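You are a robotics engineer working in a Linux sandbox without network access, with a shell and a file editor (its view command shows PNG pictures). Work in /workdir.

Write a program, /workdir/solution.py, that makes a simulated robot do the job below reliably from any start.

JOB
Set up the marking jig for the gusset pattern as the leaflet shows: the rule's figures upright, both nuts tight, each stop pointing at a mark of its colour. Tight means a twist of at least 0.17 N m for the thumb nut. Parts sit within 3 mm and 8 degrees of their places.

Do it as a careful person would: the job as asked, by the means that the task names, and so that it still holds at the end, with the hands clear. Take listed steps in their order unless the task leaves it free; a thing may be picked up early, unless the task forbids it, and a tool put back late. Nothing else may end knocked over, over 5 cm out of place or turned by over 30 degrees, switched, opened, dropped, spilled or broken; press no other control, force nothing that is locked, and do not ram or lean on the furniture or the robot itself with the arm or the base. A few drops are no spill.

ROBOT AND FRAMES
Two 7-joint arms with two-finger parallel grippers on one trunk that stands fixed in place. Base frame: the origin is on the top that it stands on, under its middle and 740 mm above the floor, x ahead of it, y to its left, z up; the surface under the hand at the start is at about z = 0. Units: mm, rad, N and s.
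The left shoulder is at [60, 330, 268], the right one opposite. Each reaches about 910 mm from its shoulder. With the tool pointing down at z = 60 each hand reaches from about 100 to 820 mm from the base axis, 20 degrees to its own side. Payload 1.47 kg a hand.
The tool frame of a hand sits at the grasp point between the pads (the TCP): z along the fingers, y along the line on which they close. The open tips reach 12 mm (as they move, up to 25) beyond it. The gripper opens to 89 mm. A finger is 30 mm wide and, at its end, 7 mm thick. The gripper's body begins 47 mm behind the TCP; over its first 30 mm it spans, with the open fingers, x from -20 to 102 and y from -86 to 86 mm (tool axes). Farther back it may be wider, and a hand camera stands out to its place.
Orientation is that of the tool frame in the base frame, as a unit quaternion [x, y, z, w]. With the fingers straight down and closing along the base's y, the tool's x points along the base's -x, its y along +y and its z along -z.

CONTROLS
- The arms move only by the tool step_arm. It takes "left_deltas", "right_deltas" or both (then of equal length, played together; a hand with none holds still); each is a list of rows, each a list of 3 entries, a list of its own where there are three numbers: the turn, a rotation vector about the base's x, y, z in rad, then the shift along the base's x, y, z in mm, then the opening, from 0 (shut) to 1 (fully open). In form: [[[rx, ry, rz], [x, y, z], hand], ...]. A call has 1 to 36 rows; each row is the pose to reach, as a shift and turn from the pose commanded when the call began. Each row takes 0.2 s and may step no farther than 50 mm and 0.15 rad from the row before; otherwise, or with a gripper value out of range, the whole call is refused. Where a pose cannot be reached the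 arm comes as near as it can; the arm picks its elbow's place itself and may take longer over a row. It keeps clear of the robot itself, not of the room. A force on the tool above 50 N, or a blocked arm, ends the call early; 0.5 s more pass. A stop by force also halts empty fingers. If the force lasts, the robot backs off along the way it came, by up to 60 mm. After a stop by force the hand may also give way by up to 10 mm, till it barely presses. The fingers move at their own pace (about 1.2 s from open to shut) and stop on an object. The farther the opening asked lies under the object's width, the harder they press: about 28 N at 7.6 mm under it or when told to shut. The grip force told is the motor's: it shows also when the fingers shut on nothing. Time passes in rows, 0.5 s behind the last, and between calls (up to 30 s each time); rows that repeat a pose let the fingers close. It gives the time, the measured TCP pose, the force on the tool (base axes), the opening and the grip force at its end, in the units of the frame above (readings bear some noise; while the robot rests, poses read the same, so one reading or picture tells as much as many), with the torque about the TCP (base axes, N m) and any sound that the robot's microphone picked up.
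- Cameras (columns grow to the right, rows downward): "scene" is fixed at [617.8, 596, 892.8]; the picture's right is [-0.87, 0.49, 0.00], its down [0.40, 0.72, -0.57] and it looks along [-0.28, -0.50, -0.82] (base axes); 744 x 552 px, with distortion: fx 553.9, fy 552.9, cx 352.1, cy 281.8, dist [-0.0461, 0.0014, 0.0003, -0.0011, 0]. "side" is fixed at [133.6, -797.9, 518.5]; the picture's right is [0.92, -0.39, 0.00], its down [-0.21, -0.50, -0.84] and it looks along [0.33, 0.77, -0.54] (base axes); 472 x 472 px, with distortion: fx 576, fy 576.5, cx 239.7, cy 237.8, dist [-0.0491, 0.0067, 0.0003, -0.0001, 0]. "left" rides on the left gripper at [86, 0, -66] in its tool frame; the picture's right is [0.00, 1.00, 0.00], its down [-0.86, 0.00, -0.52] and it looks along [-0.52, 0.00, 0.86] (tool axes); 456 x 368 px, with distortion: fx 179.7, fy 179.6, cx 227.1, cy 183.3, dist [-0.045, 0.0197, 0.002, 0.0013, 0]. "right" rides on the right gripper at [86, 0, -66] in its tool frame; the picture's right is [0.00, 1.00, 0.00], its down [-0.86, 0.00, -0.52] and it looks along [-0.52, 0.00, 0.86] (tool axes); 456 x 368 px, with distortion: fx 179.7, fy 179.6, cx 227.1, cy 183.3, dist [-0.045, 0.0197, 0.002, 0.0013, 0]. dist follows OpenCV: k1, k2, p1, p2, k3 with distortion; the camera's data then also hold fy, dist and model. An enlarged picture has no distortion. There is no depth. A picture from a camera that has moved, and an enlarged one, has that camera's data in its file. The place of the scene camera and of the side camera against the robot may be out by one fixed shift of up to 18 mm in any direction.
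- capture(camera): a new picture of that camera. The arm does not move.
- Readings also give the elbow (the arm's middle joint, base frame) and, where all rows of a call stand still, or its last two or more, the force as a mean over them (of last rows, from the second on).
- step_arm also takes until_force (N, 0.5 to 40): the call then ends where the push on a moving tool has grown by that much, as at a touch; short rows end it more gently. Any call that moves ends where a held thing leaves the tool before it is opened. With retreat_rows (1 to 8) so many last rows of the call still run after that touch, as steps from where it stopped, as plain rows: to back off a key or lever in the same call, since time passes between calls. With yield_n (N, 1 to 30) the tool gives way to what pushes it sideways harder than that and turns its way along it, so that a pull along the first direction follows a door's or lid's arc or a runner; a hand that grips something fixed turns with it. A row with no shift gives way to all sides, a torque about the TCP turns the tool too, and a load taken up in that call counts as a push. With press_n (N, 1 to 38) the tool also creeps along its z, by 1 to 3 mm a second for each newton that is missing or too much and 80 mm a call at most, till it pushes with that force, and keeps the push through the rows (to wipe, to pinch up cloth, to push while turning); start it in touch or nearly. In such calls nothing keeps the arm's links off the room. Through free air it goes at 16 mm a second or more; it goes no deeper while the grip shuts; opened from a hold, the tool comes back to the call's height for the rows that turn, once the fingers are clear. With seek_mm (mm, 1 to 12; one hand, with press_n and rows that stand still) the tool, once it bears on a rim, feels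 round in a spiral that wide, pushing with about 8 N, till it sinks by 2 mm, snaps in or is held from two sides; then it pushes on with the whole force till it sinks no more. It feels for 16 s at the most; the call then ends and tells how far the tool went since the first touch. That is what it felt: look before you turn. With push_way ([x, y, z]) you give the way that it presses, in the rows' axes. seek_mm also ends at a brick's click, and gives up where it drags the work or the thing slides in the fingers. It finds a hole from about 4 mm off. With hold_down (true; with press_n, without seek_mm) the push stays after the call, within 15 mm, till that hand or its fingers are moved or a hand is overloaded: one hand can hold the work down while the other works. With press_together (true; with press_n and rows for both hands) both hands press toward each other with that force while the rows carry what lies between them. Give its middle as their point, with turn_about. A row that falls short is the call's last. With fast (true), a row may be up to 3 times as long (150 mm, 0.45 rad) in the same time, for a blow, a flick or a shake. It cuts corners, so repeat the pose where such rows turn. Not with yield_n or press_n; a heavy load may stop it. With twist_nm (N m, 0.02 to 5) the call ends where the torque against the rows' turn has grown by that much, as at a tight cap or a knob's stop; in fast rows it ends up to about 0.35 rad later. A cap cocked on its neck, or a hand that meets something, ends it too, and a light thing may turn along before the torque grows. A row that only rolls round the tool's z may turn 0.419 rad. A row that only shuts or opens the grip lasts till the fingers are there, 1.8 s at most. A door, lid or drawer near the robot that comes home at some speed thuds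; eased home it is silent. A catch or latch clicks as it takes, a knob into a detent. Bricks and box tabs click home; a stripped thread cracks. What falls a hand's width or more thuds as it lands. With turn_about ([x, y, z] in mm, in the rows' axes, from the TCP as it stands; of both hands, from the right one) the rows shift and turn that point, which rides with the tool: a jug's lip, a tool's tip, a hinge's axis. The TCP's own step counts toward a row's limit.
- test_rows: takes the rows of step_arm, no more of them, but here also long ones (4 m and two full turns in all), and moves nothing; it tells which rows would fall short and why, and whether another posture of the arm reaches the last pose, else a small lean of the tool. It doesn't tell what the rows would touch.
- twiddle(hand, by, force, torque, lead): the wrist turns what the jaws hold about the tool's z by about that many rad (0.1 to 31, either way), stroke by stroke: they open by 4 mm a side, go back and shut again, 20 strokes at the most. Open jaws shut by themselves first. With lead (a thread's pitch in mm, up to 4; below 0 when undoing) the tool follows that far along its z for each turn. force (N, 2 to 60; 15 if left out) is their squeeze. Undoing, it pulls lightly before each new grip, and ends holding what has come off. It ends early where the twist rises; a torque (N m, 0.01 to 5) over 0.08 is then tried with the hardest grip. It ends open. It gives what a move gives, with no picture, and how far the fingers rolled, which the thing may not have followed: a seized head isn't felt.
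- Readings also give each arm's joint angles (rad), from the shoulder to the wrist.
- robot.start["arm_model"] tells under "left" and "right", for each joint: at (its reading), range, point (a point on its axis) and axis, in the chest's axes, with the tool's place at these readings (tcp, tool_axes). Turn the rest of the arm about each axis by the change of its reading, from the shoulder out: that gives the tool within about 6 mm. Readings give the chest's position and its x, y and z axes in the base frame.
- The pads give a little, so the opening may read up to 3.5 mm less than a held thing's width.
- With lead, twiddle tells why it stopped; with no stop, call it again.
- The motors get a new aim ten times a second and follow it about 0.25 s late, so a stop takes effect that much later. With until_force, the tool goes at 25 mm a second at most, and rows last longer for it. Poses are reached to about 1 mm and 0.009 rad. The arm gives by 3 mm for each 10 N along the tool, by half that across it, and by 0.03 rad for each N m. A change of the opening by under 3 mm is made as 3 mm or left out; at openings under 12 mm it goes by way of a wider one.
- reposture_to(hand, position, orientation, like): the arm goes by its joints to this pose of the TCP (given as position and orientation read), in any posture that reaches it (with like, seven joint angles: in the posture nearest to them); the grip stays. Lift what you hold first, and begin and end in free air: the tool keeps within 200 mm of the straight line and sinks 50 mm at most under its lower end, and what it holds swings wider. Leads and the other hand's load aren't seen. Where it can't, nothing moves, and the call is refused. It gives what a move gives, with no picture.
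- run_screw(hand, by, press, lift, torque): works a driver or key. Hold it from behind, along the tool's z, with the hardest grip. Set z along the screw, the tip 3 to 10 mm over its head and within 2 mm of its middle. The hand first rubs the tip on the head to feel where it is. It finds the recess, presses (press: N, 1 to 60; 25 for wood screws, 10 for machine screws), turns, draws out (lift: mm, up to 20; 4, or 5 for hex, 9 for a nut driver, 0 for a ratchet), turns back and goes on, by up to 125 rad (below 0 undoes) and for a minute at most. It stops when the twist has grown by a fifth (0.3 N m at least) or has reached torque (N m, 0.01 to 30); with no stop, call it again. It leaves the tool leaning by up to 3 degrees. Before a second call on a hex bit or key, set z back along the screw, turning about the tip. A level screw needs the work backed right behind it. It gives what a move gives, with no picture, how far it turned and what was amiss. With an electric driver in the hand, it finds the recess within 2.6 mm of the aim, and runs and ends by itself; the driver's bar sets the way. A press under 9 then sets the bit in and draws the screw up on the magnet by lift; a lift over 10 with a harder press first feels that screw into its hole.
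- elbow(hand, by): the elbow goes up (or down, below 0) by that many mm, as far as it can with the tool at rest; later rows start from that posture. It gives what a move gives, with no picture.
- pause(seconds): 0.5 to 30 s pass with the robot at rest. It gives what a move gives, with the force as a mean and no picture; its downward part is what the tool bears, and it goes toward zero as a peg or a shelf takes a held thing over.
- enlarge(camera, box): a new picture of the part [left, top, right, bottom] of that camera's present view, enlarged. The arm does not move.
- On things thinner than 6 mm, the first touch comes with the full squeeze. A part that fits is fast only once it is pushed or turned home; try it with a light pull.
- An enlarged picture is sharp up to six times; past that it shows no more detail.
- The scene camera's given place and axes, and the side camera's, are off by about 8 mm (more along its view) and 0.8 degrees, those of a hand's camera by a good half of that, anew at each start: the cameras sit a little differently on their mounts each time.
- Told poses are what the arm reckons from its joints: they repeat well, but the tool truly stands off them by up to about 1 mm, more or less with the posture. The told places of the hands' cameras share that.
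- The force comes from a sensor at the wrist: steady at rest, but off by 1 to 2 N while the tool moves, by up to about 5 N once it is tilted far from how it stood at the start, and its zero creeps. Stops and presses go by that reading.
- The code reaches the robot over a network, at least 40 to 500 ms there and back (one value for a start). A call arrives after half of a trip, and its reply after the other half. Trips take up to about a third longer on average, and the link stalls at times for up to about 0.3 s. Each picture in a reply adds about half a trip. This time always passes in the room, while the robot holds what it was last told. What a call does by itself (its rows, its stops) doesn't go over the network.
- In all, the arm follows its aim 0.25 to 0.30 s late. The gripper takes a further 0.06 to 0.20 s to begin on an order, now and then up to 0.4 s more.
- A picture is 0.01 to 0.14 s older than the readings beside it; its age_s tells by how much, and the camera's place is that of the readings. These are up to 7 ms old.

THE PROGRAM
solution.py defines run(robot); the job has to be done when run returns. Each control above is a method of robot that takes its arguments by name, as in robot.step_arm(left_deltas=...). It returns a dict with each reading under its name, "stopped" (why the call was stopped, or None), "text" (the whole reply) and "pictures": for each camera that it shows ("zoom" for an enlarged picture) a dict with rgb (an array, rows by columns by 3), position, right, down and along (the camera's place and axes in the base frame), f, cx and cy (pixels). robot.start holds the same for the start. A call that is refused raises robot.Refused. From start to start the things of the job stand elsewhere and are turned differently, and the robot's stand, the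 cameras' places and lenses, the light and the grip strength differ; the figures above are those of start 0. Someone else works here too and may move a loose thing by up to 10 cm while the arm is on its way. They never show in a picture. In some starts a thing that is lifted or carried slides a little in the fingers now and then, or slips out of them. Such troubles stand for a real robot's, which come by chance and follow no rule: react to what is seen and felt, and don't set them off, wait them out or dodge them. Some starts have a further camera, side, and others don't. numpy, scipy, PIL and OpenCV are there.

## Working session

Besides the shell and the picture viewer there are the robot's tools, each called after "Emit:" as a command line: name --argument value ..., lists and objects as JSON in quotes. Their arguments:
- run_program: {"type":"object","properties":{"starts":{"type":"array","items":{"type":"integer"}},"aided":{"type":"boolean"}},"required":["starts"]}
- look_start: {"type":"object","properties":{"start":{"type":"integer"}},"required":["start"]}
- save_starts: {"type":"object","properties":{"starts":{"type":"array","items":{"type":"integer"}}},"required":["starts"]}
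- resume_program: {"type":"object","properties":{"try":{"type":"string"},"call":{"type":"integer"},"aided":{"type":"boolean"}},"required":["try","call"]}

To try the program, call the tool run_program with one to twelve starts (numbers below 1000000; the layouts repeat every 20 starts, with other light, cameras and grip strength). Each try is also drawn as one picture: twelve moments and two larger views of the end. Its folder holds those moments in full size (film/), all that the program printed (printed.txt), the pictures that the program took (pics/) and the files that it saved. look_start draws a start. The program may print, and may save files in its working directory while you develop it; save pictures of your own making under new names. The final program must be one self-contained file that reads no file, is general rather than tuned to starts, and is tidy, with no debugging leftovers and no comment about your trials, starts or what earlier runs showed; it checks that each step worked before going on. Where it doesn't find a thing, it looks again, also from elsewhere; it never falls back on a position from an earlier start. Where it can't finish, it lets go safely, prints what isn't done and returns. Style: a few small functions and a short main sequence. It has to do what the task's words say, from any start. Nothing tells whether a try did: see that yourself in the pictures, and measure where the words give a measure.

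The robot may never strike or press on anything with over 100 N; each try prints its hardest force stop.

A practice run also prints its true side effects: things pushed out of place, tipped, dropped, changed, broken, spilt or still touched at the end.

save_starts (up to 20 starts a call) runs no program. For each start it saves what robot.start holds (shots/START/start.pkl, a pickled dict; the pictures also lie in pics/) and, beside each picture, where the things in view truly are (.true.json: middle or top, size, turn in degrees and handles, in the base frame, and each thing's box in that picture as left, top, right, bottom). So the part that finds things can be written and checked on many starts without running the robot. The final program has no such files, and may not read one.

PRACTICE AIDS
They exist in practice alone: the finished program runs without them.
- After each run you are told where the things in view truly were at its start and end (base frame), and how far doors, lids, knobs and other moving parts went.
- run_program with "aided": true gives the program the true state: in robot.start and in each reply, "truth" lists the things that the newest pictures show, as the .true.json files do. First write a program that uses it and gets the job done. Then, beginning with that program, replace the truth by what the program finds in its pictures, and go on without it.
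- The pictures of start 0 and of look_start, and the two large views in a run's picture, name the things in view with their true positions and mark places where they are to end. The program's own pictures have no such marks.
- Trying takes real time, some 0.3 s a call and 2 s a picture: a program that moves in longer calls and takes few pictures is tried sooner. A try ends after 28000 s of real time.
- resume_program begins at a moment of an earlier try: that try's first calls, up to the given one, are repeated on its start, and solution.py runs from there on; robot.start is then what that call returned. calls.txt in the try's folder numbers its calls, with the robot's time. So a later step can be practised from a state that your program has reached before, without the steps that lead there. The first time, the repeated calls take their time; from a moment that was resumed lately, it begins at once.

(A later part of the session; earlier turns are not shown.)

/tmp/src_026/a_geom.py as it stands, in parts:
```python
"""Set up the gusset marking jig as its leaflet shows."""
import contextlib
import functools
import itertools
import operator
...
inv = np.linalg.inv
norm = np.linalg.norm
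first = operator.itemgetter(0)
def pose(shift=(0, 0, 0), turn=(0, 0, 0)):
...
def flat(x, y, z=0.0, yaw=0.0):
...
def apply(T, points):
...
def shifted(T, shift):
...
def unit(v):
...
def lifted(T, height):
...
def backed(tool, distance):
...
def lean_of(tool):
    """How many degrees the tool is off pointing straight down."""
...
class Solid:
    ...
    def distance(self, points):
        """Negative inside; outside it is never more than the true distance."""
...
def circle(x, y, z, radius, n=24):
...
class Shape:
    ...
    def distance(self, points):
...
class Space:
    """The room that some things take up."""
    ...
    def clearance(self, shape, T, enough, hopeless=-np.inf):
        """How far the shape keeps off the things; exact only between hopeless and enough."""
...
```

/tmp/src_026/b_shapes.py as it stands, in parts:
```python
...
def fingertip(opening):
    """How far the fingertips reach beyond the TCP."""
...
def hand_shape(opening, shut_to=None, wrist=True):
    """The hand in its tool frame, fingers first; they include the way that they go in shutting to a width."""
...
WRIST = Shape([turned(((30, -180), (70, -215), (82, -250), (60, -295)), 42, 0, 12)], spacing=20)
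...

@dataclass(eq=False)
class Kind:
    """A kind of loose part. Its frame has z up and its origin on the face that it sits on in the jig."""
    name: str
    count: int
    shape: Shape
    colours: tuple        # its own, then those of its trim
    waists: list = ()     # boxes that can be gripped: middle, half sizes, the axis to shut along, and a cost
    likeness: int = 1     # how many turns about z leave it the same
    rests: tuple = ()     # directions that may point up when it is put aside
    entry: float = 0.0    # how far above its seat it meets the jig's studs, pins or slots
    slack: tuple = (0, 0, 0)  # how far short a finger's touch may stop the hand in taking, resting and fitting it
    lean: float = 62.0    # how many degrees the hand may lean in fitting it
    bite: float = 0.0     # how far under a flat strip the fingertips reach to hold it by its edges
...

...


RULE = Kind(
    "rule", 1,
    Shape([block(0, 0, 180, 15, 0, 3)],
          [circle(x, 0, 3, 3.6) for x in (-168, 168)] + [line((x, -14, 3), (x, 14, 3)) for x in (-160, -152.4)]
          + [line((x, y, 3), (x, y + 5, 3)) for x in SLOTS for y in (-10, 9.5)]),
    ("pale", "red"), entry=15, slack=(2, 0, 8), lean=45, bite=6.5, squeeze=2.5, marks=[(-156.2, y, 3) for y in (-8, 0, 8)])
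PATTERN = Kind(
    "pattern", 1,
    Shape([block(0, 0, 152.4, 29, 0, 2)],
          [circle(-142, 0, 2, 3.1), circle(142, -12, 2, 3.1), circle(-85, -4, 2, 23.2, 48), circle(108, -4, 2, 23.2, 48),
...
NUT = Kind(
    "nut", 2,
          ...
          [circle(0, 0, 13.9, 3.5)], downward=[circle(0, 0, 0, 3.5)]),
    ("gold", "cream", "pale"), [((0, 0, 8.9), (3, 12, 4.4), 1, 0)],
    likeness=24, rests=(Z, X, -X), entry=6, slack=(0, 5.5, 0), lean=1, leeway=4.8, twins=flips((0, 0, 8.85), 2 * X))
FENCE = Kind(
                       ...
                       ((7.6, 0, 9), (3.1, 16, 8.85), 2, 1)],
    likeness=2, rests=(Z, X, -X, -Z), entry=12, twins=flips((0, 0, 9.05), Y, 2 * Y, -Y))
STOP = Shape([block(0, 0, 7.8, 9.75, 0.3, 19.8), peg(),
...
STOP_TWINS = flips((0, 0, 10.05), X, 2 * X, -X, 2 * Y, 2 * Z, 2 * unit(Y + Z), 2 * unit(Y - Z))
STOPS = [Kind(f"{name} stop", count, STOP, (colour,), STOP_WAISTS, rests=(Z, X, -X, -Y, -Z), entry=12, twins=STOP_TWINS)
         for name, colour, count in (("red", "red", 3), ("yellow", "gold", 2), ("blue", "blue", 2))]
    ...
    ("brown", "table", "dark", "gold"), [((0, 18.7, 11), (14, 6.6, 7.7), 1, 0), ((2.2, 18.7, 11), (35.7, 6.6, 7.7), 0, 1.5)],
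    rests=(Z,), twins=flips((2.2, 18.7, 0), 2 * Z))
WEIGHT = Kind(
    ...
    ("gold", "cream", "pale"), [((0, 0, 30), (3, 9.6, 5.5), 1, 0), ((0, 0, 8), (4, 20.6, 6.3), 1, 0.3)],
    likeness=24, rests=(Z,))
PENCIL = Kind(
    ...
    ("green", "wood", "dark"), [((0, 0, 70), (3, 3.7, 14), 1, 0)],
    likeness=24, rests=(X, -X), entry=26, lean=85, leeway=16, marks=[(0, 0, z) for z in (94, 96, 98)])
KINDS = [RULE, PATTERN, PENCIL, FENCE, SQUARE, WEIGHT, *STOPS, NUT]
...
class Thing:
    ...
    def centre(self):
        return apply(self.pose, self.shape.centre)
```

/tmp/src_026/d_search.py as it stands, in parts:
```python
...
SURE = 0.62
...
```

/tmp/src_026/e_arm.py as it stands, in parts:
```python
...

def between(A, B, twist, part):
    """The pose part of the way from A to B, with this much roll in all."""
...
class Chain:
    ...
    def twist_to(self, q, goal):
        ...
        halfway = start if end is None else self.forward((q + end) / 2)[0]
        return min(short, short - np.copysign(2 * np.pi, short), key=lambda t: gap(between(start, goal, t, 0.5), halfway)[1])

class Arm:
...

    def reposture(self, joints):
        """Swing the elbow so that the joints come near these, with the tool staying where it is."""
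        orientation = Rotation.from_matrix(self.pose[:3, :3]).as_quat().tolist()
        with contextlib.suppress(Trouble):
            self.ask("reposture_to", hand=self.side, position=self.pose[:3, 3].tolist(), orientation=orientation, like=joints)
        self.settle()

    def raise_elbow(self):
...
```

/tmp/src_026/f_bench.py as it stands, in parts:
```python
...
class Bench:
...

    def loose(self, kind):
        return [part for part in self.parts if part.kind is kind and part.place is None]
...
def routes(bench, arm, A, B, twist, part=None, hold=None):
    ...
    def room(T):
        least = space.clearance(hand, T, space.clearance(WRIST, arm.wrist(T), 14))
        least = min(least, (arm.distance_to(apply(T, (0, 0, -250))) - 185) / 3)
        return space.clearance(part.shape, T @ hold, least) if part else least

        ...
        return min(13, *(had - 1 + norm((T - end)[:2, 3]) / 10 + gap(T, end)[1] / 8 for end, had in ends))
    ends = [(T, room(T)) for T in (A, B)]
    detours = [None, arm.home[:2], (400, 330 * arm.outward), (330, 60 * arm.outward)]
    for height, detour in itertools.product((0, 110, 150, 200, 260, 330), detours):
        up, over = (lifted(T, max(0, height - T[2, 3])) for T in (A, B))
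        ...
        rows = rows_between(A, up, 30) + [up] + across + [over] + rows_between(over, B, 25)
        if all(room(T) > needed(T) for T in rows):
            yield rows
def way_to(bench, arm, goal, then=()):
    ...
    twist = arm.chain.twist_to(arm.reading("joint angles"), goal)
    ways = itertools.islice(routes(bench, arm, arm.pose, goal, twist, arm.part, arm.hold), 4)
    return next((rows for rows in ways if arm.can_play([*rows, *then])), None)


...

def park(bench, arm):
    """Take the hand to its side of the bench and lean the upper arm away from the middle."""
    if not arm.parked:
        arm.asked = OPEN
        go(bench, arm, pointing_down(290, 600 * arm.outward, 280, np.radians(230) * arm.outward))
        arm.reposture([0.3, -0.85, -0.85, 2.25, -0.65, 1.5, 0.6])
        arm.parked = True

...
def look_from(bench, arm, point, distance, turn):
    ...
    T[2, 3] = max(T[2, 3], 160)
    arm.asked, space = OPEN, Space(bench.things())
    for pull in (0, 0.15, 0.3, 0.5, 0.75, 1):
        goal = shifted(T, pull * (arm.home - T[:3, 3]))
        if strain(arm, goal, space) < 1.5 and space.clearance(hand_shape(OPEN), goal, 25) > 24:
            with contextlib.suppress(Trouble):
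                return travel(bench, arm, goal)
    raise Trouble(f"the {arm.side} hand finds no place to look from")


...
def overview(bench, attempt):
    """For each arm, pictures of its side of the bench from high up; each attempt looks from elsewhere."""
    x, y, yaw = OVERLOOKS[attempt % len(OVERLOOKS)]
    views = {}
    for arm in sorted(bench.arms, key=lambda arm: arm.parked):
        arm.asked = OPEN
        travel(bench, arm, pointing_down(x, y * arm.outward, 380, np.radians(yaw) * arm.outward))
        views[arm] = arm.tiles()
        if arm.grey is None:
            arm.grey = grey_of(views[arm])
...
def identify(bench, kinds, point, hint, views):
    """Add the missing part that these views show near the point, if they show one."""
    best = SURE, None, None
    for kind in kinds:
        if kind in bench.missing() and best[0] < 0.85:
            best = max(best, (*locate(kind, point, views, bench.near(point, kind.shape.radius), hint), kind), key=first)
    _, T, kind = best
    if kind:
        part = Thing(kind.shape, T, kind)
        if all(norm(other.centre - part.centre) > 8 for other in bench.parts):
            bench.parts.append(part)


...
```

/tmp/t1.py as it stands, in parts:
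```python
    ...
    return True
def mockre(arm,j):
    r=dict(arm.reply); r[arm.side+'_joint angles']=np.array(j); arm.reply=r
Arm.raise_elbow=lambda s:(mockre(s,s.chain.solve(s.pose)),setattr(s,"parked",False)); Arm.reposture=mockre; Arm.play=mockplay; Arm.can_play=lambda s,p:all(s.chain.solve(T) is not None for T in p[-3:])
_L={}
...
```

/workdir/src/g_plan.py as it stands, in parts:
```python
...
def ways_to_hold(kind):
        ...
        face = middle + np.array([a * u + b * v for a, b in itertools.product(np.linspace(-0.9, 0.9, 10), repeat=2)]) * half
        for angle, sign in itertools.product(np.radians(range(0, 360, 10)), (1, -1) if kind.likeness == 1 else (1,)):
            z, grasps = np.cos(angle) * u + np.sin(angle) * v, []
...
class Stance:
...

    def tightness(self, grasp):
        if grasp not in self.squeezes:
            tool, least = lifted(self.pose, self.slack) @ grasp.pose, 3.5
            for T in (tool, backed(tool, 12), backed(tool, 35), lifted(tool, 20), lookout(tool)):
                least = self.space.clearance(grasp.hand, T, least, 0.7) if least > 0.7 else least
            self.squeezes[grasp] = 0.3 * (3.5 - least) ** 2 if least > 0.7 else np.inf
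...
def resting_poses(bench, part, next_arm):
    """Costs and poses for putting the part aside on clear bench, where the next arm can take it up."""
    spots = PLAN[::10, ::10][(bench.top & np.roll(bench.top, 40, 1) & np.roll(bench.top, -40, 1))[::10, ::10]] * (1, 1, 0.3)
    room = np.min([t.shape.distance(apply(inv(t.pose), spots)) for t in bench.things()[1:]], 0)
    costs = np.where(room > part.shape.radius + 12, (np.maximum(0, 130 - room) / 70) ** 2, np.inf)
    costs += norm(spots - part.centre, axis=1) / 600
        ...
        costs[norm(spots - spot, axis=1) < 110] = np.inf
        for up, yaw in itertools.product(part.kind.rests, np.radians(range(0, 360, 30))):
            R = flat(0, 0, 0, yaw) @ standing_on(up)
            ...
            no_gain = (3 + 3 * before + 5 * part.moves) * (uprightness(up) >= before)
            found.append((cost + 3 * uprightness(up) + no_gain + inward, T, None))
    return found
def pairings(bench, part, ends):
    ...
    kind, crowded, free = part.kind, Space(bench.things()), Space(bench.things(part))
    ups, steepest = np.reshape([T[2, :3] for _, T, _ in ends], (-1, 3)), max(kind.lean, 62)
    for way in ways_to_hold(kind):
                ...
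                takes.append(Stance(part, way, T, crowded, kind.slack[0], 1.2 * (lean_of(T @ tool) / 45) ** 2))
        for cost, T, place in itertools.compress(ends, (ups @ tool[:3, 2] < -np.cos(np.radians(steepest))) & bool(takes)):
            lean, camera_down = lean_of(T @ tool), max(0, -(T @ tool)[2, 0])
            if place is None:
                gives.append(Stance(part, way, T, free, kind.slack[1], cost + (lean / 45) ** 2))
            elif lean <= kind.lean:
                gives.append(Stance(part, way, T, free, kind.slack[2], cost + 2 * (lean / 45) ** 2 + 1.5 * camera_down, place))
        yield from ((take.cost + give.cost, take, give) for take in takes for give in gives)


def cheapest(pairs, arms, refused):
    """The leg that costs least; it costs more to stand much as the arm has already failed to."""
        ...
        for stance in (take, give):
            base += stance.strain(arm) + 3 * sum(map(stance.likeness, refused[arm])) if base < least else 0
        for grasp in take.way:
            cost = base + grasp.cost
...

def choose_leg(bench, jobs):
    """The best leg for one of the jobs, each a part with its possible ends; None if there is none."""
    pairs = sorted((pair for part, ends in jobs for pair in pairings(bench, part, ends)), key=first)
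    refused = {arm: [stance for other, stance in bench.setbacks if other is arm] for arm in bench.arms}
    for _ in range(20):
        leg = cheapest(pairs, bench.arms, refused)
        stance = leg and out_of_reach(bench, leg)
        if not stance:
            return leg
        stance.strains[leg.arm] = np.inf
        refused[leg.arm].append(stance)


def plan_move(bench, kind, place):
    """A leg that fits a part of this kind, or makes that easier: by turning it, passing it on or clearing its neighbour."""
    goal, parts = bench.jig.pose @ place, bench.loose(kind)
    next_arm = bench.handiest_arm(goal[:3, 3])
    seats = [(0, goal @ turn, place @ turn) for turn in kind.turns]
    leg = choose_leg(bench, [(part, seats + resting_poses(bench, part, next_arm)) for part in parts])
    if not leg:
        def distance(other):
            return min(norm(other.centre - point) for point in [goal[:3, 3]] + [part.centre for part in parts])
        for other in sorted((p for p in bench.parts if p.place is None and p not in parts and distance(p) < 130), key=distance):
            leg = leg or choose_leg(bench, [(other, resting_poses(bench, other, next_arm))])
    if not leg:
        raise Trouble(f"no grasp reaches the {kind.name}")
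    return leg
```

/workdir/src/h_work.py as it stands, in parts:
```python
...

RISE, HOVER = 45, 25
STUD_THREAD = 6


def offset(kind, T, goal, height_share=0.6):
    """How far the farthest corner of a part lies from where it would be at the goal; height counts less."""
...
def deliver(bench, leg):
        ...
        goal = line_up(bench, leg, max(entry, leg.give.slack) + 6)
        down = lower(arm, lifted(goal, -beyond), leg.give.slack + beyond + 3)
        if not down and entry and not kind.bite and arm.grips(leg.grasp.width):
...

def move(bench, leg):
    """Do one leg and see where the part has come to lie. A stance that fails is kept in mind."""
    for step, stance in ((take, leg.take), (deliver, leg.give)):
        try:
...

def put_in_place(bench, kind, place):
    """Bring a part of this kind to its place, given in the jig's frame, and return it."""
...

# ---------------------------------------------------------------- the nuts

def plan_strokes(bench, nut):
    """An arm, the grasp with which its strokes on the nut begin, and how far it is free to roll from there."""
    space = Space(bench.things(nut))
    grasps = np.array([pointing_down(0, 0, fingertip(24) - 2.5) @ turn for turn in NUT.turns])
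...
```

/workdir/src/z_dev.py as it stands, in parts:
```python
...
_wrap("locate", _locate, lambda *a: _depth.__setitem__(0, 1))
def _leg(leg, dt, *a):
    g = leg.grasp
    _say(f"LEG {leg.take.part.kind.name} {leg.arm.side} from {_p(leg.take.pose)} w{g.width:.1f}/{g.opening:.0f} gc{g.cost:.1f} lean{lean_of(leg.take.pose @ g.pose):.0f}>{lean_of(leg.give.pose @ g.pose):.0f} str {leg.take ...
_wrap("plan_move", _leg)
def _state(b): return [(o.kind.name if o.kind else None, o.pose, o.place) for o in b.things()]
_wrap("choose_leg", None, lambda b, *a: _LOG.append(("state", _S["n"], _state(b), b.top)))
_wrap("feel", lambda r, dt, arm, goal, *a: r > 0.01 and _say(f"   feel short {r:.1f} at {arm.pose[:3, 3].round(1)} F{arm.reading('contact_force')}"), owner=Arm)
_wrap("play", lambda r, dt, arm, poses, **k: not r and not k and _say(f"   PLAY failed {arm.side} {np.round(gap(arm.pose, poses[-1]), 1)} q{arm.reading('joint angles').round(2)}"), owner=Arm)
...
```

```bash
cd /workdir; export OMP_NUM_THREADS=1 OPENBLAS_NUM_THREADS=1; cat > /tmp/e1.py <<'E'
import sys; sys.path.insert(0,'/tmp'); from sub import sub
sub('a_geom.py','import contextlib\nimport functools','import contextlib\nimport copy\nimport functools')
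# kinds
sub('b_shapes.py','''    rests: tuple = ()     # directions that may point up when it is put aside
''','''    rests: list = ()      # for putting it aside: directions that may point up, each with how far it may then drop
''')
sub('b_shapes.py','''    slack: tuple = (0, 0, 0)  # how far short a finger's touch may stop the hand in taking, resting and fitting it
''','''    slack: tuple = (0, 0)  # how far short a finger's touch may stop the hand in taking and in fitting it
''')
s=open('/workdir/src/b_shapes.py').read()
s=s.replace('slack=(2, 0, 8)','slack=(2, 8)')
open('/workdir/src/b_shapes.py','w').write(s)
sub('b_shapes.py','''[((0, 0, 8.9), (3, 12, 4.4), 1, 0)],
    likeness=24, rests=(Z, X, -X), entry=6, slack=(0, 5.5, 0), lean=1, leeway=4.8,''','''[((0, 0, 8.9), (3, 12, 4.4), 1, 0), ((0, 0, 6.95), (5, 5, 6.95), 2, 1)],
    likeness=24, rests=[(up, 5.5) for up in (Z, X, -X)], entry=6, lean=1, leeway=4.8,''')
sub('b_shapes.py','rests=(Z, X, -X, -Z), entry=12','rests=[(Z, 0), (X, 4), (-X, 4), (-Z, 0)], entry=12')
sub('b_shapes.py','''STOPS = [Kind(f"{name} stop", count, STOP, (colour,), STOP_WAISTS, rests=(Z, X, -X, -Y, -Z), entry=12''','''STOP_RESTS = [(Z, 0), (X, 4), (-X, 4), (-Y, 4), (-Z, 0)]
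STOPS = [Kind(f"{name} stop", count, STOP, (colour,), STOP_WAISTS, rests=STOP_RESTS, entry=12''')
sub('b_shapes.py','rests=(Z,), twins','rests=[(Z, 0)], twins')
sub('b_shapes.py','likeness=24, rests=(Z,))','likeness=24, rests=[(Z, 0)])')
sub('b_shapes.py','rests=(X, -X), entry=26','rests=[(X, 3), (-X, 3)], entry=26')

# bench
sub('f_bench.py','''    def loose(self, kind):''','''    def room_at(self, points, but=None):
        """How far each point is from the nearest thing on the bench."""
        return np.min([t.shape.distance(apply(inv(t.pose), points)) for t in self.things(but)[1:]], 0)

    def loose(self, kind):''')
sub('f_bench.py','''        least = space.clearance(hand, T, space.clearance(WRIST, arm.wrist(T), 14))
        least = min(least, (arm.distance_to(apply(T, (0, 0, -250))) - 185) / 3)
        return''','''        least = space.clearance(hand, T, space.clearance(WRIST, arm.wrist(T), 14))
        return''')
sub('f_bench.py','''    ends = [(T, room(T)) for T in (A, B)]
    detours = [None, arm.home[:2], (400, 330 * arm.outward), (330, 60 * arm.outward)]
''','''
    def stretch(T):
        return arm.distance_to(apply(T, (0, 0, -250)))
    ends, tightest = [(T, room(T)) for T in (A, B)], min(222, stretch(A) - 10, stretch(B) - 10)
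    outward = unit(((A + B)[:3, 3] / 2 - arm.chain.shoulder) * (1, 1, 0) + 60 * X)
    detours = [None, (arm.chain.shoulder + 360 * outward)[:2], arm.home[:2], (330, 60 * arm.outward)]
''')
sub('f_bench.py','if all(room(T) > needed(T) for T in rows):','if min(map(stretch, rows)) > tightest and all(room(T) > needed(T) for T in rows):')
sub('f_bench.py','''    ways = itertools.islice(routes(bench, arm, arm.pose, goal, twist, arm.part, arm.hold), 4)
    return next((rows for rows in ways if arm.can_play([*rows, *then])), None)
''','''    for roll, count in ((twist, 4), (other_way_round(twist), 2 * (abs(twist) > 1))):
        for rows in itertools.islice(routes(bench, arm, arm.pose, goal, roll, arm.part, arm.hold), count):
            if arm.can_play([*rows, *then]):
                return rows
    return None
''')
sub('f_bench.py','''def park(bench, arm):
    """Take the hand to its side of the bench and lean the upper arm away from the middle."""
    if not arm.parked:
        arm.asked = OPEN
        go(bench, arm, pointing_down(290, 600 * arm.outward, 280, np.radians(230) * arm.outward))
        arm.reposture([0.3, -0.85, -0.85, 2.25, -0.65, 1.5, 0.6])
''','''def go_to_any(bench, arm, goals):
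    """Bring the open hand to the first goal that it can get to, if need be by way of its home posture."""
    arm.asked = OPEN
    for _ in range(2):
        for goal in goals:
            with contextlib.suppress(Trouble):
                return go(bench, arm, goal)
        arm.go_home()
    raise Trouble(f"the {arm.side} hand has no free way")


def park(bench, arm):
    """Take the hand to its side of the bench and lean the upper arm away from the middle."""
    if not arm.parked:
        go_to_any(bench, arm, [pointing_down(290, 600 * arm.outward, 280, np.radians(230) * arm.outward)])
        arm.reposture(arm.pose, [0.3, -0.85, -0.85, 2.25, -0.65, 1.5, 0.6])
''')
sub('f_bench.py','''    arm.asked, space = OPEN, Space(bench.things())
    for pull in (0, 0.15, 0.3, 0.5, 0.75, 1):
        goal = shifted(T, pull * (arm.home - T[:3, 3]))
        if strain(arm, goal, space) < 1.5 and space.clearance(hand_shape(OPEN), goal, 25) > 24:
            with contextlib.suppress(Trouble):
                return travel(bench, arm, goal)
    raise Trouble(f"the {arm.side} hand finds no place to look from")
''','''    goals = [shifted(T, pull * (arm.home - T[:3, 3])) for pull in (0, 0.15, 0.3, 0.5, 0.75, 1)]
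    space = Space(bench.things())
    make_way(bench, arm)
    go_to_any(bench, arm, [T for T in goals if strain(arm, T, space) < 1.5 and space.clearance(hand_shape(OPEN), T, 25) > 24])
''')
sub('f_bench.py','''    x, y, yaw = OVERLOOKS[attempt % len(OVERLOOKS)]
    views = {}
    for arm in sorted(bench.arms, key=lambda arm: arm.parked):
        arm.asked = OPEN
        travel(bench, arm, pointing_down(x, y * arm.outward, 380, np.radians(yaw) * arm.outward))
''','''    views = {}
    for arm in sorted(bench.arms, key=lambda arm: arm.parked):
        make_way(bench, arm)
        overlooks = np.roll(OVERLOOKS, -attempt, 0) * (1, arm.outward, arm.outward)
        go_to_any(bench, arm, [pointing_down(x, y, 380, np.radians(yaw)) for x, y, yaw in overlooks])
''')
sub('f_bench.py','''    best = SURE, None, None
    for kind in kinds:
        if kind in bench.missing() and best[0] < 0.85:
            best = max(best, (*locate(kind, point, views, bench.near(point, kind.shape.radius), hint), kind), key=first)
    _, T, kind = best
    if kind:
        part = Thing(kind.shape, T, kind)
        if all(norm(other.centre - part.centre) > 8 for other in bench.parts):
            bench.parts.append(part)
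''','''    best, found = SURE, None
    for kind in kinds:
        if kind in bench.missing() and best < 0.85:
            merit, T = locate(kind, point, views, bench.near(point, kind.shape.radius), hint)
            part = Thing(kind.shape, T, kind)
            if merit > best and not any(map(part.sinks_into, bench.parts)):
                best, found = merit, part
    if found:
        bench.parts.append(found)
''')
sub('b_shapes.py','''        return apply(self.pose, self.shape.centre)
''','''        return apply(self.pose, self.shape.centre)

    def sinks_into(self, other):
        return Space([other]).clearance(self.shape, self.pose, 0) < -4.5
''')
# arm
sub('e_arm.py','''def between(A, B, twist, part):''','''def other_way_round(twist):
    return twist - np.copysign(2 * np.pi, twist)


def between(A, B, twist, part):''')
sub('e_arm.py','return min(short, short - np.copysign(2 * np.pi, short), key','return min(short, other_way_round(short), key')
sub('e_arm.py','''    def reposture(self, joints):
        """Swing the elbow so that the joints come near these, with the tool staying where it is."""
        orientation = Rotation.from_matrix(self.pose[:3, :3]).as_quat().tolist()
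        with contextlib.suppress(Trouble):
            self.ask("reposture_to", hand=self.side, position=self.pose[:3, 3].tolist(), orientation=orientation, like=joints)
        self.settle()
''','''    def reposture(self, goal, joints):
        """Go to the goal by the joints, in the posture that comes nearest to these."""
        position, orientation = goal[:3, 3].tolist(), Rotation.from_matrix(goal[:3, :3]).as_quat().tolist()
        with contextlib.suppress(Trouble):
            self.ask("reposture_to", hand=self.side, position=position, orientation=orientation, like=list(joints))
        self.settle()

    def go_home(self):
        """Rise above all that is on the bench and unwind the arm there."""
        home = pointing_down(*self.home[:2], 330, np.pi)
        self.feel(lifted(self.pose, max(0, home[2, 3] - self.pose[2, 3])), 10, 10)
        if self.pose[2, 3] > 200:
            self.reposture(home, self.chain.solve(home).tolist())
''')
# plan
sub('g_plan.py','(1, -1) if kind.likeness == 1 else (1,)):','(1, -1) if kind.likeness == 1 or axis == 2 else (1,)):')
sub('g_plan.py','''    def tightness(self, grasp):
        if grasp not in self.squeezes:
            tool, least = lifted(self.pose, self.slack) @ grasp.pose, 3.5
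            for T in (tool, backed(tool, 12), backed(tool, 35), lifted(tool, 20), lookout(tool)):
''','''    def passage(self, grasp):
        """Poses that the tool passes in coming and going."""
        tool = lifted(self.pose, self.slack) @ grasp.pose
        return [tool, backed(tool, 12), backed(tool, 35), lifted(tool, 20), lookout(tool)]

    def tightness(self, grasp):
        if grasp not in self.squeezes:
            least = 3.5
            for T in self.passage(grasp):
''')
sub('g_plan.py','''    """Costs and poses for putting the part aside on clear bench, where the next arm can take it up."""''','''    """Ends for putting the part aside on clear bench, where the next arm can take it up."""''')
sub('g_plan.py','''    room = np.min([t.shape.distance(apply(inv(t.pose), spots)) for t in bench.things()[1:]], 0)
''','''    room = bench.room_at(spots)
''')
sub('g_plan.py','for up, yaw in itertools.product(part.kind.rests,','for (up, drop), yaw in itertools.product(part.kind.rests,')
sub('g_plan.py','found.append((cost + 3 * uprightness(up) + no_gain + inward, T, None))','found.append(End(T, drop, cost + 3 * uprightness(up) + no_gain + inward))')
sub('g_plan.py','''@dataclass
class Leg:''','''@dataclass
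class End:
    """A pose to bring a part to, how far above it the part may be let go, a cost, and the place if it is on the jig."""
    pose: np.ndarray
    slack: float
    cost: float = 0.0
    place: np.ndarray = None


@dataclass
class Leg:''')
sub('g_plan.py','np.reshape([T[2, :3] for _, T, _ in ends], (-1, 3))','np.reshape([end.pose[2, :3] for end in ends], (-1, 3))')
sub('g_plan.py','''        for cost, T, place in itertools.compress(ends, (ups @ tool[:3, 2] < -np.cos(np.radians(steepest))) & bool(takes)):
            lean, camera_down = lean_of(T @ tool), max(0, -(T @ tool)[2, 0])
            if place is None:
                gives.append(Stance(part, way, T, free, kind.slack[1], cost + (lean / 45) ** 2))
            elif lean <= kind.lean:
                gives.append(Stance(part, way, T, free, kind.slack[2], cost + 2 * (lean / 45) ** 2 + 1.5 * camera_down, place))
''','''        for end in itertools.compress(ends, (ups @ tool[:3, 2] < -np.cos(np.radians(steepest))) & bool(takes)):
            lean, camera_down = lean_of(end.pose @ tool), max(0, -(end.pose @ tool)[2, 0])
            if end.place is None:
                gives.append(Stance(part, way, end.pose, free, end.slack, end.cost + (lean / 45) ** 2))
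            elif lean <= kind.lean:
                cost = 2 * (lean / 45) ** 2 + 1.5 * camera_down
                gives.append(Stance(part, way, end.pose, free, end.slack, cost, end.place))
''')
sub('g_plan.py','''def cheapest(pairs, arms, refused):''','''def ranked(bench, jobs):
    """The pairings for some jobs, each a part with its possible ends, the cheapest first."""
    return sorted((pair for part, ends in jobs for pair in pairings(bench, part, ends)), key=first)


def cheapest(pairs, arms, refused):''')
sub('g_plan.py','''            base += stance.strain(arm) + 3 * sum(map(stance.likeness, refused[arm])) if base < least else 0
''','''            if base < least:
                base += stance.strain(arm) + 3 * sum(stance.likeness(other) for who, other in refused if who is arm)
''')
s=open('/workdir/src/g_plan.py').read()
s=s[:s.index('def choose_leg')]+'''def choose_leg(bench, jobs):
    """The best leg for one of the jobs that its arm can reach; None if there is none."""
    pairs, refused = ranked(bench, jobs), list(bench.setbacks)
    for _ in range(20):
        leg = cheapest(pairs, bench.arms, refused)
        stance = leg and out_of_reach(bench, leg)
        if not stance:
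            return leg
        stance.strains[leg.arm] = np.inf
        refused.append((leg.arm, stance))
    return None


def in_the_way(bench, kind, jobs):
    """The loose parts of other kinds that block the leg which would be best without them."""
    others = [part for part in bench.parts if part.place is None and part.kind not in (kind, RULE, PATTERN, PENCIL)]
    cleared = copy.copy(bench)
    cleared.parts = [part for part in bench.parts if part not in others]
    leg = cheapest(ranked(cleared, jobs), bench.arms, bench.setbacks)
    passage = leg.take.passage(leg.grasp) + leg.give.passage(leg.grasp) if leg else []
    return [part for part in others if any(Space([part]).clearance(leg.grasp.hand, T, 3) < 3 for T in passage)]


def plan_move(bench, kind, place):
    """A leg that fits a part of this kind, or turns it, passes it on or clears its way; None if there is none."""
    goal = bench.jig.pose @ place
    next_arm = bench.handiest_arm(goal[:3, 3])
    seats = [End(goal @ turn, kind.slack[1], place=place @ turn) for turn in kind.turns]
    jobs = [(part, seats + resting_poses(bench, part, next_arm)) for part in bench.loose(kind)]
    return choose_leg(bench, jobs) or choose_leg(
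        bench, [(part, resting_poses(bench, part, next_arm)) for part in in_the_way(bench, kind, jobs)])


def pushes(bench, part):
    """Ways for shut fingers to push a part a little: how crowded it ends up, the part, the tool's start, the shift."""
    own, free, hand = Space([part]), Space(bench.things(part)), hand_shape(0)
    heights = apply(part.pose, part.shape.corners)[:, 2]
    around = np.vstack([circle(*part.centre[:2], heights.min() + 11, part.shape.radius + r) for r in (0, 12, 30)])
    for heading, roll, depth in itertools.product(range(0, 360, 15), range(0, 360, 90), (0.7, 0.35)):
        way = apply(flat(0, 0, 0, np.radians(heading)), X)
        start = pointing_down(*part.centre[:2], heights.max() - depth * np.ptp(heights), np.radians(heading + roll))
        start = backed(start, fingertip(0))
        while own.clearance(hand, start, 3) < 3:
            start = shifted(start, -1.5 * way)
        passage = [(hand, T) for T in (lookout(start), backed(start, 35))]
        passage += [(hand, shifted(start, s * way)) for s in (0, PUSH / 2, PUSH)]
        passage += [(part.shape, shifted(part.pose, s * way + 4 * Z)) for s in (PUSH / 2, PUSH)]
        if all(free.clearance(shape, T, 2, 1.5) > 1.5 for shape, T in passage):
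            yield np.mean(bench.room_at(around + PUSH * way, part) < 8) - 0.02 * depth, part, start, PUSH * way


def plan_push(bench, kind):
    """An arm, a part of this kind, and where and how far the arm can push it into more room."""
    space, options = Space(bench.things()), []
    for part in bench.loose(kind) if kind.rests else []:
        for (crowding, start, shift), arm in itertools.product(pushes(bench, part), bench.arms):
            options.append((20 * crowding + strain(arm, start, space), arm, part, start, shift))
    for cost, arm, part, start, shift in sorted(options, key=first)[:20]:
        if cost < np.inf:
            make_way(bench, arm)
            arm.asked = 0
            if way_to(bench, arm, lookout(start), [start, shifted(start, shift)]):
                return arm, part, start, shift
    raise Trouble(f"no grasp reaches the {kind.name}")


'''
s=s.replace('yield np.mean(bench.room_at(around + PUSH * way, part) < 8) - 0.02 * depth, part, start, PUSH * way','yield np.mean(bench.room_at(around + PUSH * way, part) < 8) - 0.02 * depth, start, PUSH * way').replace("how crowded it ends up, the part, the tool's start, the shift","how crowded it ends up, the tool's start, and the shift")
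open('/workdir/src/g_plan.py','w').write(s)
sub('g_plan.py','''@dataclass(eq=False)
class Grasp:''','''RISE, HOVER, PUSH = 45, 25, 28


@dataclass(eq=False)
class Grasp:''')
sub('h_work.py','RISE, HOVER = 45, 25\nSTUD_THREAD = 6\n\n\n','')
sub('h_work.py','''# ---------------------------------------------------------------- the nuts
''','''# ---------------------------------------------------------------- the nuts

STUD_THREAD = 6

''')
sub('h_work.py','leg.give.slack + beyond + 3)','leg.give.slack + 2 * beyond + 1.5)')
sub('h_work.py','''def put_in_place(bench, kind, place):''','''def nudge(bench, kind):
    """Push a part of this kind that no grasp reaches into more room, and have it looked for."""
    arm, part, start, shift = plan_push(bench, kind)
    travel(bench, arm, lookout(start))
    if arm.feel(backed(start, 35), 10) < 3 and arm.feel(start, 2.5, 4) < 3:
        arm.feel(shifted(start, shift), 2.5, 5)
        arm.play([shifted(arm.pose, -0.1 * shift)])
        part.pose = shifted(part.pose, (arm.pose - start)[:3, 3])
    let_go(arm, 0)
    bench.forget(part)


def put_in_place(bench, kind, place):''')
sub('h_work.py','''        try:
            move(bench, leg)
        except JigMoved:''','''        if not leg:
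            nudge(bench, kind)
            continue
        try:
            move(bench, leg)
        except JigMoved:''')
sub('z_dev.py','''def _leg(leg, dt, *a):
''','''def _leg(leg, dt, *a):
    if not leg: return _say("NO LEG", a[1].name, f"{dt:.1f}s")
''')
sub('z_dev.py','''_wrap("plan_move", _leg)
''','''_wrap("plan_move", _leg)
_wrap("plan_push", lambda r, dt, *a: _say("PUSH", r[0].side, _p(r[1].pose), _p(r[2]), r[3].round()))
_wrap("go_home", lambda r, dt, arm: _say("HOME", arm.side, _p(arm.pose)), owner=Arm)
''')
E
python /tmp/e1.py; sed -i 's/^def mockre(arm,j):/def mockre(arm,T,j):\n    arm.pose=T/; s/mockre(s,s.chain.solve(s.pose))/mockre(s,s.pose,s.chain.solve(s.pose))/' /tmp/pl.py
cat /tmp/pl.py - > /tmp/t1.py <<'E'
def T_(b,kind,place):
    t=time.time(); leg=plan_move(b,kind,place); print(leg and L_(leg),round(time.time()-t))
    return leg
b=state('026',42,611); T_(b,STOPS[1],flat(76.2,52,20))
b=state('026',42,637); T_(b,STOPS[1],flat(76.2,52,20))
b=state('026',51,690); T_(b,STOPS[0],flat(25.4,52,20))
b=state('026',47,677); T_(b,NUT,flat(168,23,29))
t=time.time(); r=plan_push(b,NUT); print(r[0].side,P(r[2]),r[3].round(),time.time()-t)
b=state('026',55,328); T_(b,FENCE,flat(-165,-40,20))
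t=time.time(); r=plan_push(b,FENCE); print(r[0].side,P(r[2]),r[3].round(),time.time()-t)
r[1].pose=shifted(r[1].pose,r[3]*0.9); T_(b,FENCE,flat(-165,-40,20))
E
python /tmp/t1.py
```

```text
yellow stop right from [434.7 -85.   20.3] yaw-148 up180 w15.6/27 gc1.7 lean50>40 str 0.8 0.0 tight 0.3 1.2 REST [267.4 -22.    9.8] yaw60 up90 17
yellow stop left from [261.4 -18.4  19.6] yaw-120 up180 w15.6/27 gc1.6 lean40>50 str 0.0 0.7 tight 1.5 0.0 REST [360.6 -22.    9.8] yaw-60 up90 18
red stop right from [ 525.9 -245.4   18.9] yaw-93 up180 w15.6/27 gc0.3 lean0>0 str 0.0 0.0 tight 0.3 0.0 REST [360.1 -57.7  19.8] yaw-120 up180 17
nut right from [379.4 -81.7  12.1] yaw47 up90 w13.9/25 gc1.3 lean0>0 str 0.0 0.0 tight 0.3 0.0 REST [277. -40.  12.] yaw0 up90 23Traceback (most recent call last):
  File "/tmp/t1.py", line 39, in <module>
    t=time.time(); r=plan_push(b,NUT); print(r[0].side,P(r[2]),r[3].round(),time.time()-t)
                     ~~~~~~~~~^^^^^^^
  File "<string>", line 1606, in plan_push
Trouble: no grasp reaches the nut
```

```bash
cd /workdir; export OMP_NUM_THREADS=1 OPENBLAS_NUM_THREADS=1; cat > /tmp/e1.py <<'E'
import sys; sys.path.insert(0,'/tmp'); from sub import sub
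sub('g_plan.py','''        passage = [(hand, T) for T in (lookout(start), backed(start, 35))]
        passage += [(hand, shifted(start, s * way)) for s in (0, PUSH / 2, PUSH)]
        passage += [(part.shape, shifted(part.pose, s * way + 4 * Z)) for s in (PUSH / 2, PUSH)]
        if all(free.clearance(shape, T, 2, 1.5) > 1.5 for shape, T in passage):
''','''        passage = [lookout(start), backed(start, 35)] + [shifted(start, s * way) for s in (0, PUSH / 2, PUSH)]
        slide = [shifted(part.pose, s * way + 3 * Z) for s in (PUSH / 2, PUSH)]
        if all(free.clearance(hand, T, 2) >= 2 for T in passage) and all(free.clearance(part.shape, T, 0) > -2 for T in slide):
''')
E
python /tmp/e1.py
cat /tmp/pl.py - > /tmp/t1.py <<'E'
def T_(b,kind,place):
    t=time.time(); leg=plan_move(b,kind,place); print(leg and L_(leg),round(time.time()-t))
    return leg
b=state('026',47,677)
t=time.time(); r=plan_push(b,NUT); print(r[0].side,P(r[2]),r[3].round(),time.time()-t)
b=state('026',55,328); T_(b,FENCE,flat(-165,-40,20))
t=time.time(); r=plan_push(b,FENCE); print(r[0].side,P(r[2]),r[3].round(),time.time()-t)
r[1].pose=shifted(r[1].pose,r[3]*0.9); T_(b,FENCE,flat(-165,-40,20))
E
python /tmp/t1.py
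```

```text
left [360.2 -75.3  40.4] yaw-15 up180 [27. -7.  0.] 1.7051565647125244
None 39Traceback (most recent call last):
  File "/tmp/t1.py", line 38, in <module>
    t=time.time(); r=plan_push(b,FENCE); print(r[0].side,P(r[2]),r[3].round(),time.time()-t)
                     ~~~~~~~~~^^^^^^^^^
  File "<string>", line 1605, in plan_push
Trouble: no grasp reaches the fence
```

```bash
cd /workdir; export OMP_NUM_THREADS=1 OPENBLAS_NUM_THREADS=1
cat /tmp/pl.py - > /tmp/t1.py <<'E'
b=state('026',55,328); part=b.loose(FENCE)[0]
print(apply(inv(b.trays[0].pose),part.shape.corners@part.pose[:3,:3].T+part.pose[:3,3])[[0,1,2,3,4,5,6,7]].round(1))
sp=Space(b.things())
for c,start,shift in sorted(pushes(b,part),key=first)[:30]:
    print(round(c,2),P(start),shift.round(),[round(strain(a,start,sp),1) for a in b.arms],[a.chain.solve(start) is not None for a in b.arms],[a.chain.solve(lookout(start)) is not None for a in b.arms])
E
python /tmp/t1.py
```

```text
[[-30.6 -58.   32.4]
 [-36.2 -45.6  43.8]
 [-83.  -74.5  24.5]
 [-88.6 -62.2  35.9]
 [-32.6 -43.9  16.3]
 [-38.2 -31.6  27.7]
 [-84.9 -60.5   8.4]
 [-90.6 -48.1  19.7]]
0.34 [229.2 370.2  56. ] yaw-45 up180 [20. 20.  0.] [inf, inf] [False, False] [True, False]
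0.34 [229.2 370.2  56. ] yaw135 up180 [20. 20.  0.] [inf, inf] [False, False] [True, False]
0.35 [239.8 371.4  56. ] yaw-30 up180 [14. 24.  0.] [inf, inf] [False, False] [True, False]
0.35 [239.8 371.4  56. ] yaw150 up180 [14. 24.  0.] [inf, inf] [False, False] [True, False]
0.37 [247.1 373.2  56. ] yaw-15 up180 [ 7. 27.  0.] [inf, inf] [False, False] [True, False]
0.37 [247.1 373.2  56. ] yaw165 up180 [ 7. 27.  0.] [inf, inf] [False, False] [True, False]
0.41 [252.5 374.   56. ] yaw-0 up180 [ 0. 28.  0.] [inf, inf] [False, False] [True, False]
0.41 [252.5 374.   56. ] yaw180 up180 [ 0. 28.  0.] [inf, inf] [False, False] [True, False]
```

```bash
cd /workdir; export OMP_NUM_THREADS=1 OPENBLAS_NUM_THREADS=1; cat > /tmp/e1.py <<'E'
import sys; sys.path.insert(0,'/tmp'); from sub import sub
s=open('/workdir/src/g_plan.py').read()
a,b=s.index('def pushes'),s.index('def plan_push')
s=s[:a]+'''def pushes(bench, part):
    """Ways for shut fingers to push a part a little: how crowded it ends up, the tool's start, and the shift."""
    own, free, hand = Space([part]), Space(bench.things(part)), hand_shape(0)
    heights = apply(part.pose, part.shape.corners)[:, 2]
    around = np.vstack([circle(*part.centre[:2], heights.min() + 11, part.shape.radius + r) for r in (0, 12, 30)])
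    for heading in np.radians(range(0, 360, 15)):
        shift = apply(flat(0, 0, 0, heading), PUSH * X)
        if any(free.clearance(part.shape, shifted(part.pose, s * shift + 3 * Z), 0) < -2 for s in (0.5, 1)):
            continue
        crowding = np.mean(bench.room_at(around + shift, part) < 8)
        for roll, lean, depth in itertools.product(np.arange(4) * np.pi / 2, (0 * X, X, -X, Y, -Y), (0.7, 0.35)):
            tip = pointing_down(*part.centre[:2], heights.max() - depth * np.ptp(heights), heading + roll)
            start = backed(tip @ pose(turn=0.4 * lean), fingertip(0))
            while own.clearance(hand, start, 3) < 3:
                start = shifted(start, -0.06 * shift)
            passage = [shifted(start, s * shift) for s in (0, 0.5, 1)] + [backed(start, 35), lookout(start)]
            if all(free.clearance(hand, T, 2, 2) >= 2 for T in passage):
                yield crowding + 0.02 * (norm(lean) - depth), start, shift


'''+s[b:]
open('/workdir/src/g_plan.py','w').write(s)
E
python /tmp/e1.py
cat /tmp/pl.py - > /tmp/t1.py <<'E'
def T_(b,kind,place):
    t=time.time(); leg=plan_move(b,kind,place); print(leg and L_(leg),round(time.time()-t))
    return leg
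b=state('026',55,328)
for k in range(3):
    t=time.time(); r=plan_push(b,FENCE); print(r[0].side,P(r[2]),r[3].round(),time.time()-t)
    r[1].pose=shifted(r[1].pose,r[3]*0.9)
    if T_(b,FENCE,flat(-165,-40,20)): break
E
python /tmp/t1.py
```

```text
right [228.2 368.4  54. ] yaw120 up157 [24. 14.  0.] 2.7821898460388184
fence left from [274.7 403.9  20.4] yaw-96 up50 w55.5/66 gc1.0 lean40>10 str 0.4 1.0 tight 0.3 0.0 SEAT [308.5 236.   20.6] yaw-90 up0 1
```

```bash
cd /workdir; awk 'length>120 {print FILENAME":"FNR": "$0}' src/[a-h]*.py; python -m pyflakes --version; python -m pycodestyle --version; grep -n "on_level\|\.rays(\|def rays\|handiest_arm\|nearest_arm" src/*.py | cut -c1-140
```

```text
src/b_shapes.py:69: TRUNK = Shape([turned(((55, 0), (55, 85)), n=12), block(-10, 0, 90, 26, 75, 113), turned(((25, 100), (25, 700)), -15, 0, 8)]
src/b_shapes.py:70:               + [turned(((r, 0), (r, top)), 60, y, 12) for y in (-330, 330) for r, top in ((67, 15), (52, 330))], spacing=20)
src/b_shapes.py:106:           [circle(-142, 0, 2, 3.1), circle(142, -12, 2, 3.1), circle(-85, -4, 2, 23.2, 48), circle(108, -4, 2, 23.2, 48),
src/b_shapes.py:108:     ("cream", "red", "gold", "blue"), entry=8, slack=(2, 8), lean=45, bite=3.7, squeeze=2.5, marks=[(x, 25.5, 2) for x in SLOTS])
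src/b_shapes.py:132:     ("brown", "table", "dark", "gold"), [((0, 18.7, 11), (14, 6.6, 7.7), 1, 0), ((2.2, 18.7, 11), (35.7, 6.6, 7.7), 0, 1.5)],
src/d_fit.py:72:             moved = [view.pixels(apply(inv(view.tool @ (view.mount if m is None else m)) @ P, points)) for P, m in varied]
src/d_search.py:101:             alike = covered_by(view, [o for o in others if (o.kind.colours[0] if o.kind else "pale") == kind.colours[0]])
src/d_search.py:110:     """What speaks for a pose: each edge that shows adds to it, each other one takes off; the rim needs the kind's colours."""
src/d_search.py:153:     ups += [unit(np.array(u)) for s in itertools.product((-1, 1), (-0.41, 0.41)) for u in itertools.permutations((*s, 0))]
src/e_arm.py:79:             step = J.T @ inv(J @ J.T + 1e-3 * np.eye(6)) @ miss + rise - inv(J.T @ J + 1e-6 * np.eye(7)) @ J.T @ J @ rise
src/e_arm.py:200:         """Roll back to the start, grip what is between the fingers and screw it on. True if the twist rose to the torque."""
src/f_bench.py:142:     go_to_any(bench, arm, [T for T in goals if strain(arm, T, space) < 1.5 and space.clearance(hand_shape(OPEN), T, 25) > 24])
src/f_bench.py:202:     """The pose of the jig or a tray: where the plan shows its colours, or one of the known poses if that fits better."""
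src/f_bench.py:261:             places += [(list(dict.fromkeys(kinds)), point, None) for point in find_blobs(share, radius, len(kinds) + spare)]
src/g_plan.py:28:     return [with_play(pointing_down(0, 0, -depth, yaw) @ pose(turn=(0, lean, 0)) @ pose((side, 0, -fingertip(width))), width, cost)
src/g_plan.py:39:         face = middle + np.array([a * u + b * v for a, b in itertools.product(np.linspace(-0.9, 0.9, 10), repeat=2)]) * half
src/g_plan.py:40:         for angle, sign in itertools.product(np.radians(range(0, 360, 10)), (1, -1) if kind.likeness == 1 or axis == 2 else (1,)):
src/g_plan.py:49:                     grasps += with_play(T, width, cost + 2.5 * (1 - cover) ** 2 + 0.02 * abs(side) + 0.01 * (extent - depth))
src/g_plan.py:117:     spots = PLAN[::10, ::10][(bench.top & np.roll(bench.top, 40, 1) & np.roll(bench.top, -40, 1))[::10, ::10]] * (1, 1, 0.3)
src/g_plan.py:131:             inward = max(0, apply(R, Z if uprightness(up) < 2 else -Y) @ unit((next_arm.chain.shoulder - spot) * (1, 1, 0)))
src/g_plan.py:191:     if not any(way_to(bench, arm, lookout(take), taking + rows + [give, lookout(give)]) for rows in itertools.islice(carries, 3)):
src/h_work.py:275:             shots.append([arm.zoom(middle, 150)] + [arm.zoom(part.centre, 1.15 * part.shape.radius + 15) for part in parts])
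src/c_view.py:78:    def rays(self, pixels):
src/c_view.py:82:    def on_level(self, pixels, z):
src/c_view.py:83:        rays = self.rays(pixels)
src/f_bench.py:47:    def nearest_arm(self, point):
src/f_bench.py:50:    def handiest_arm(self, point):
src/f_bench.py:281:        arm = min((bench.nearest_arm(point) for _, point, _ in places), key=lambda arm: arm.parked)
src/f_bench.py:283:        own = np.array([bench.nearest_arm(point) is arm for point in points])
src/g_plan.py:122:    for arm in (bench.handiest_arm(part.centre), next_arm):
src/g_plan.py:222:    next_arm = bench.handiest_arm(goal[:3, 3])
python3.13: No module named pyflakes
python3.13: No module named pycodestyle
```

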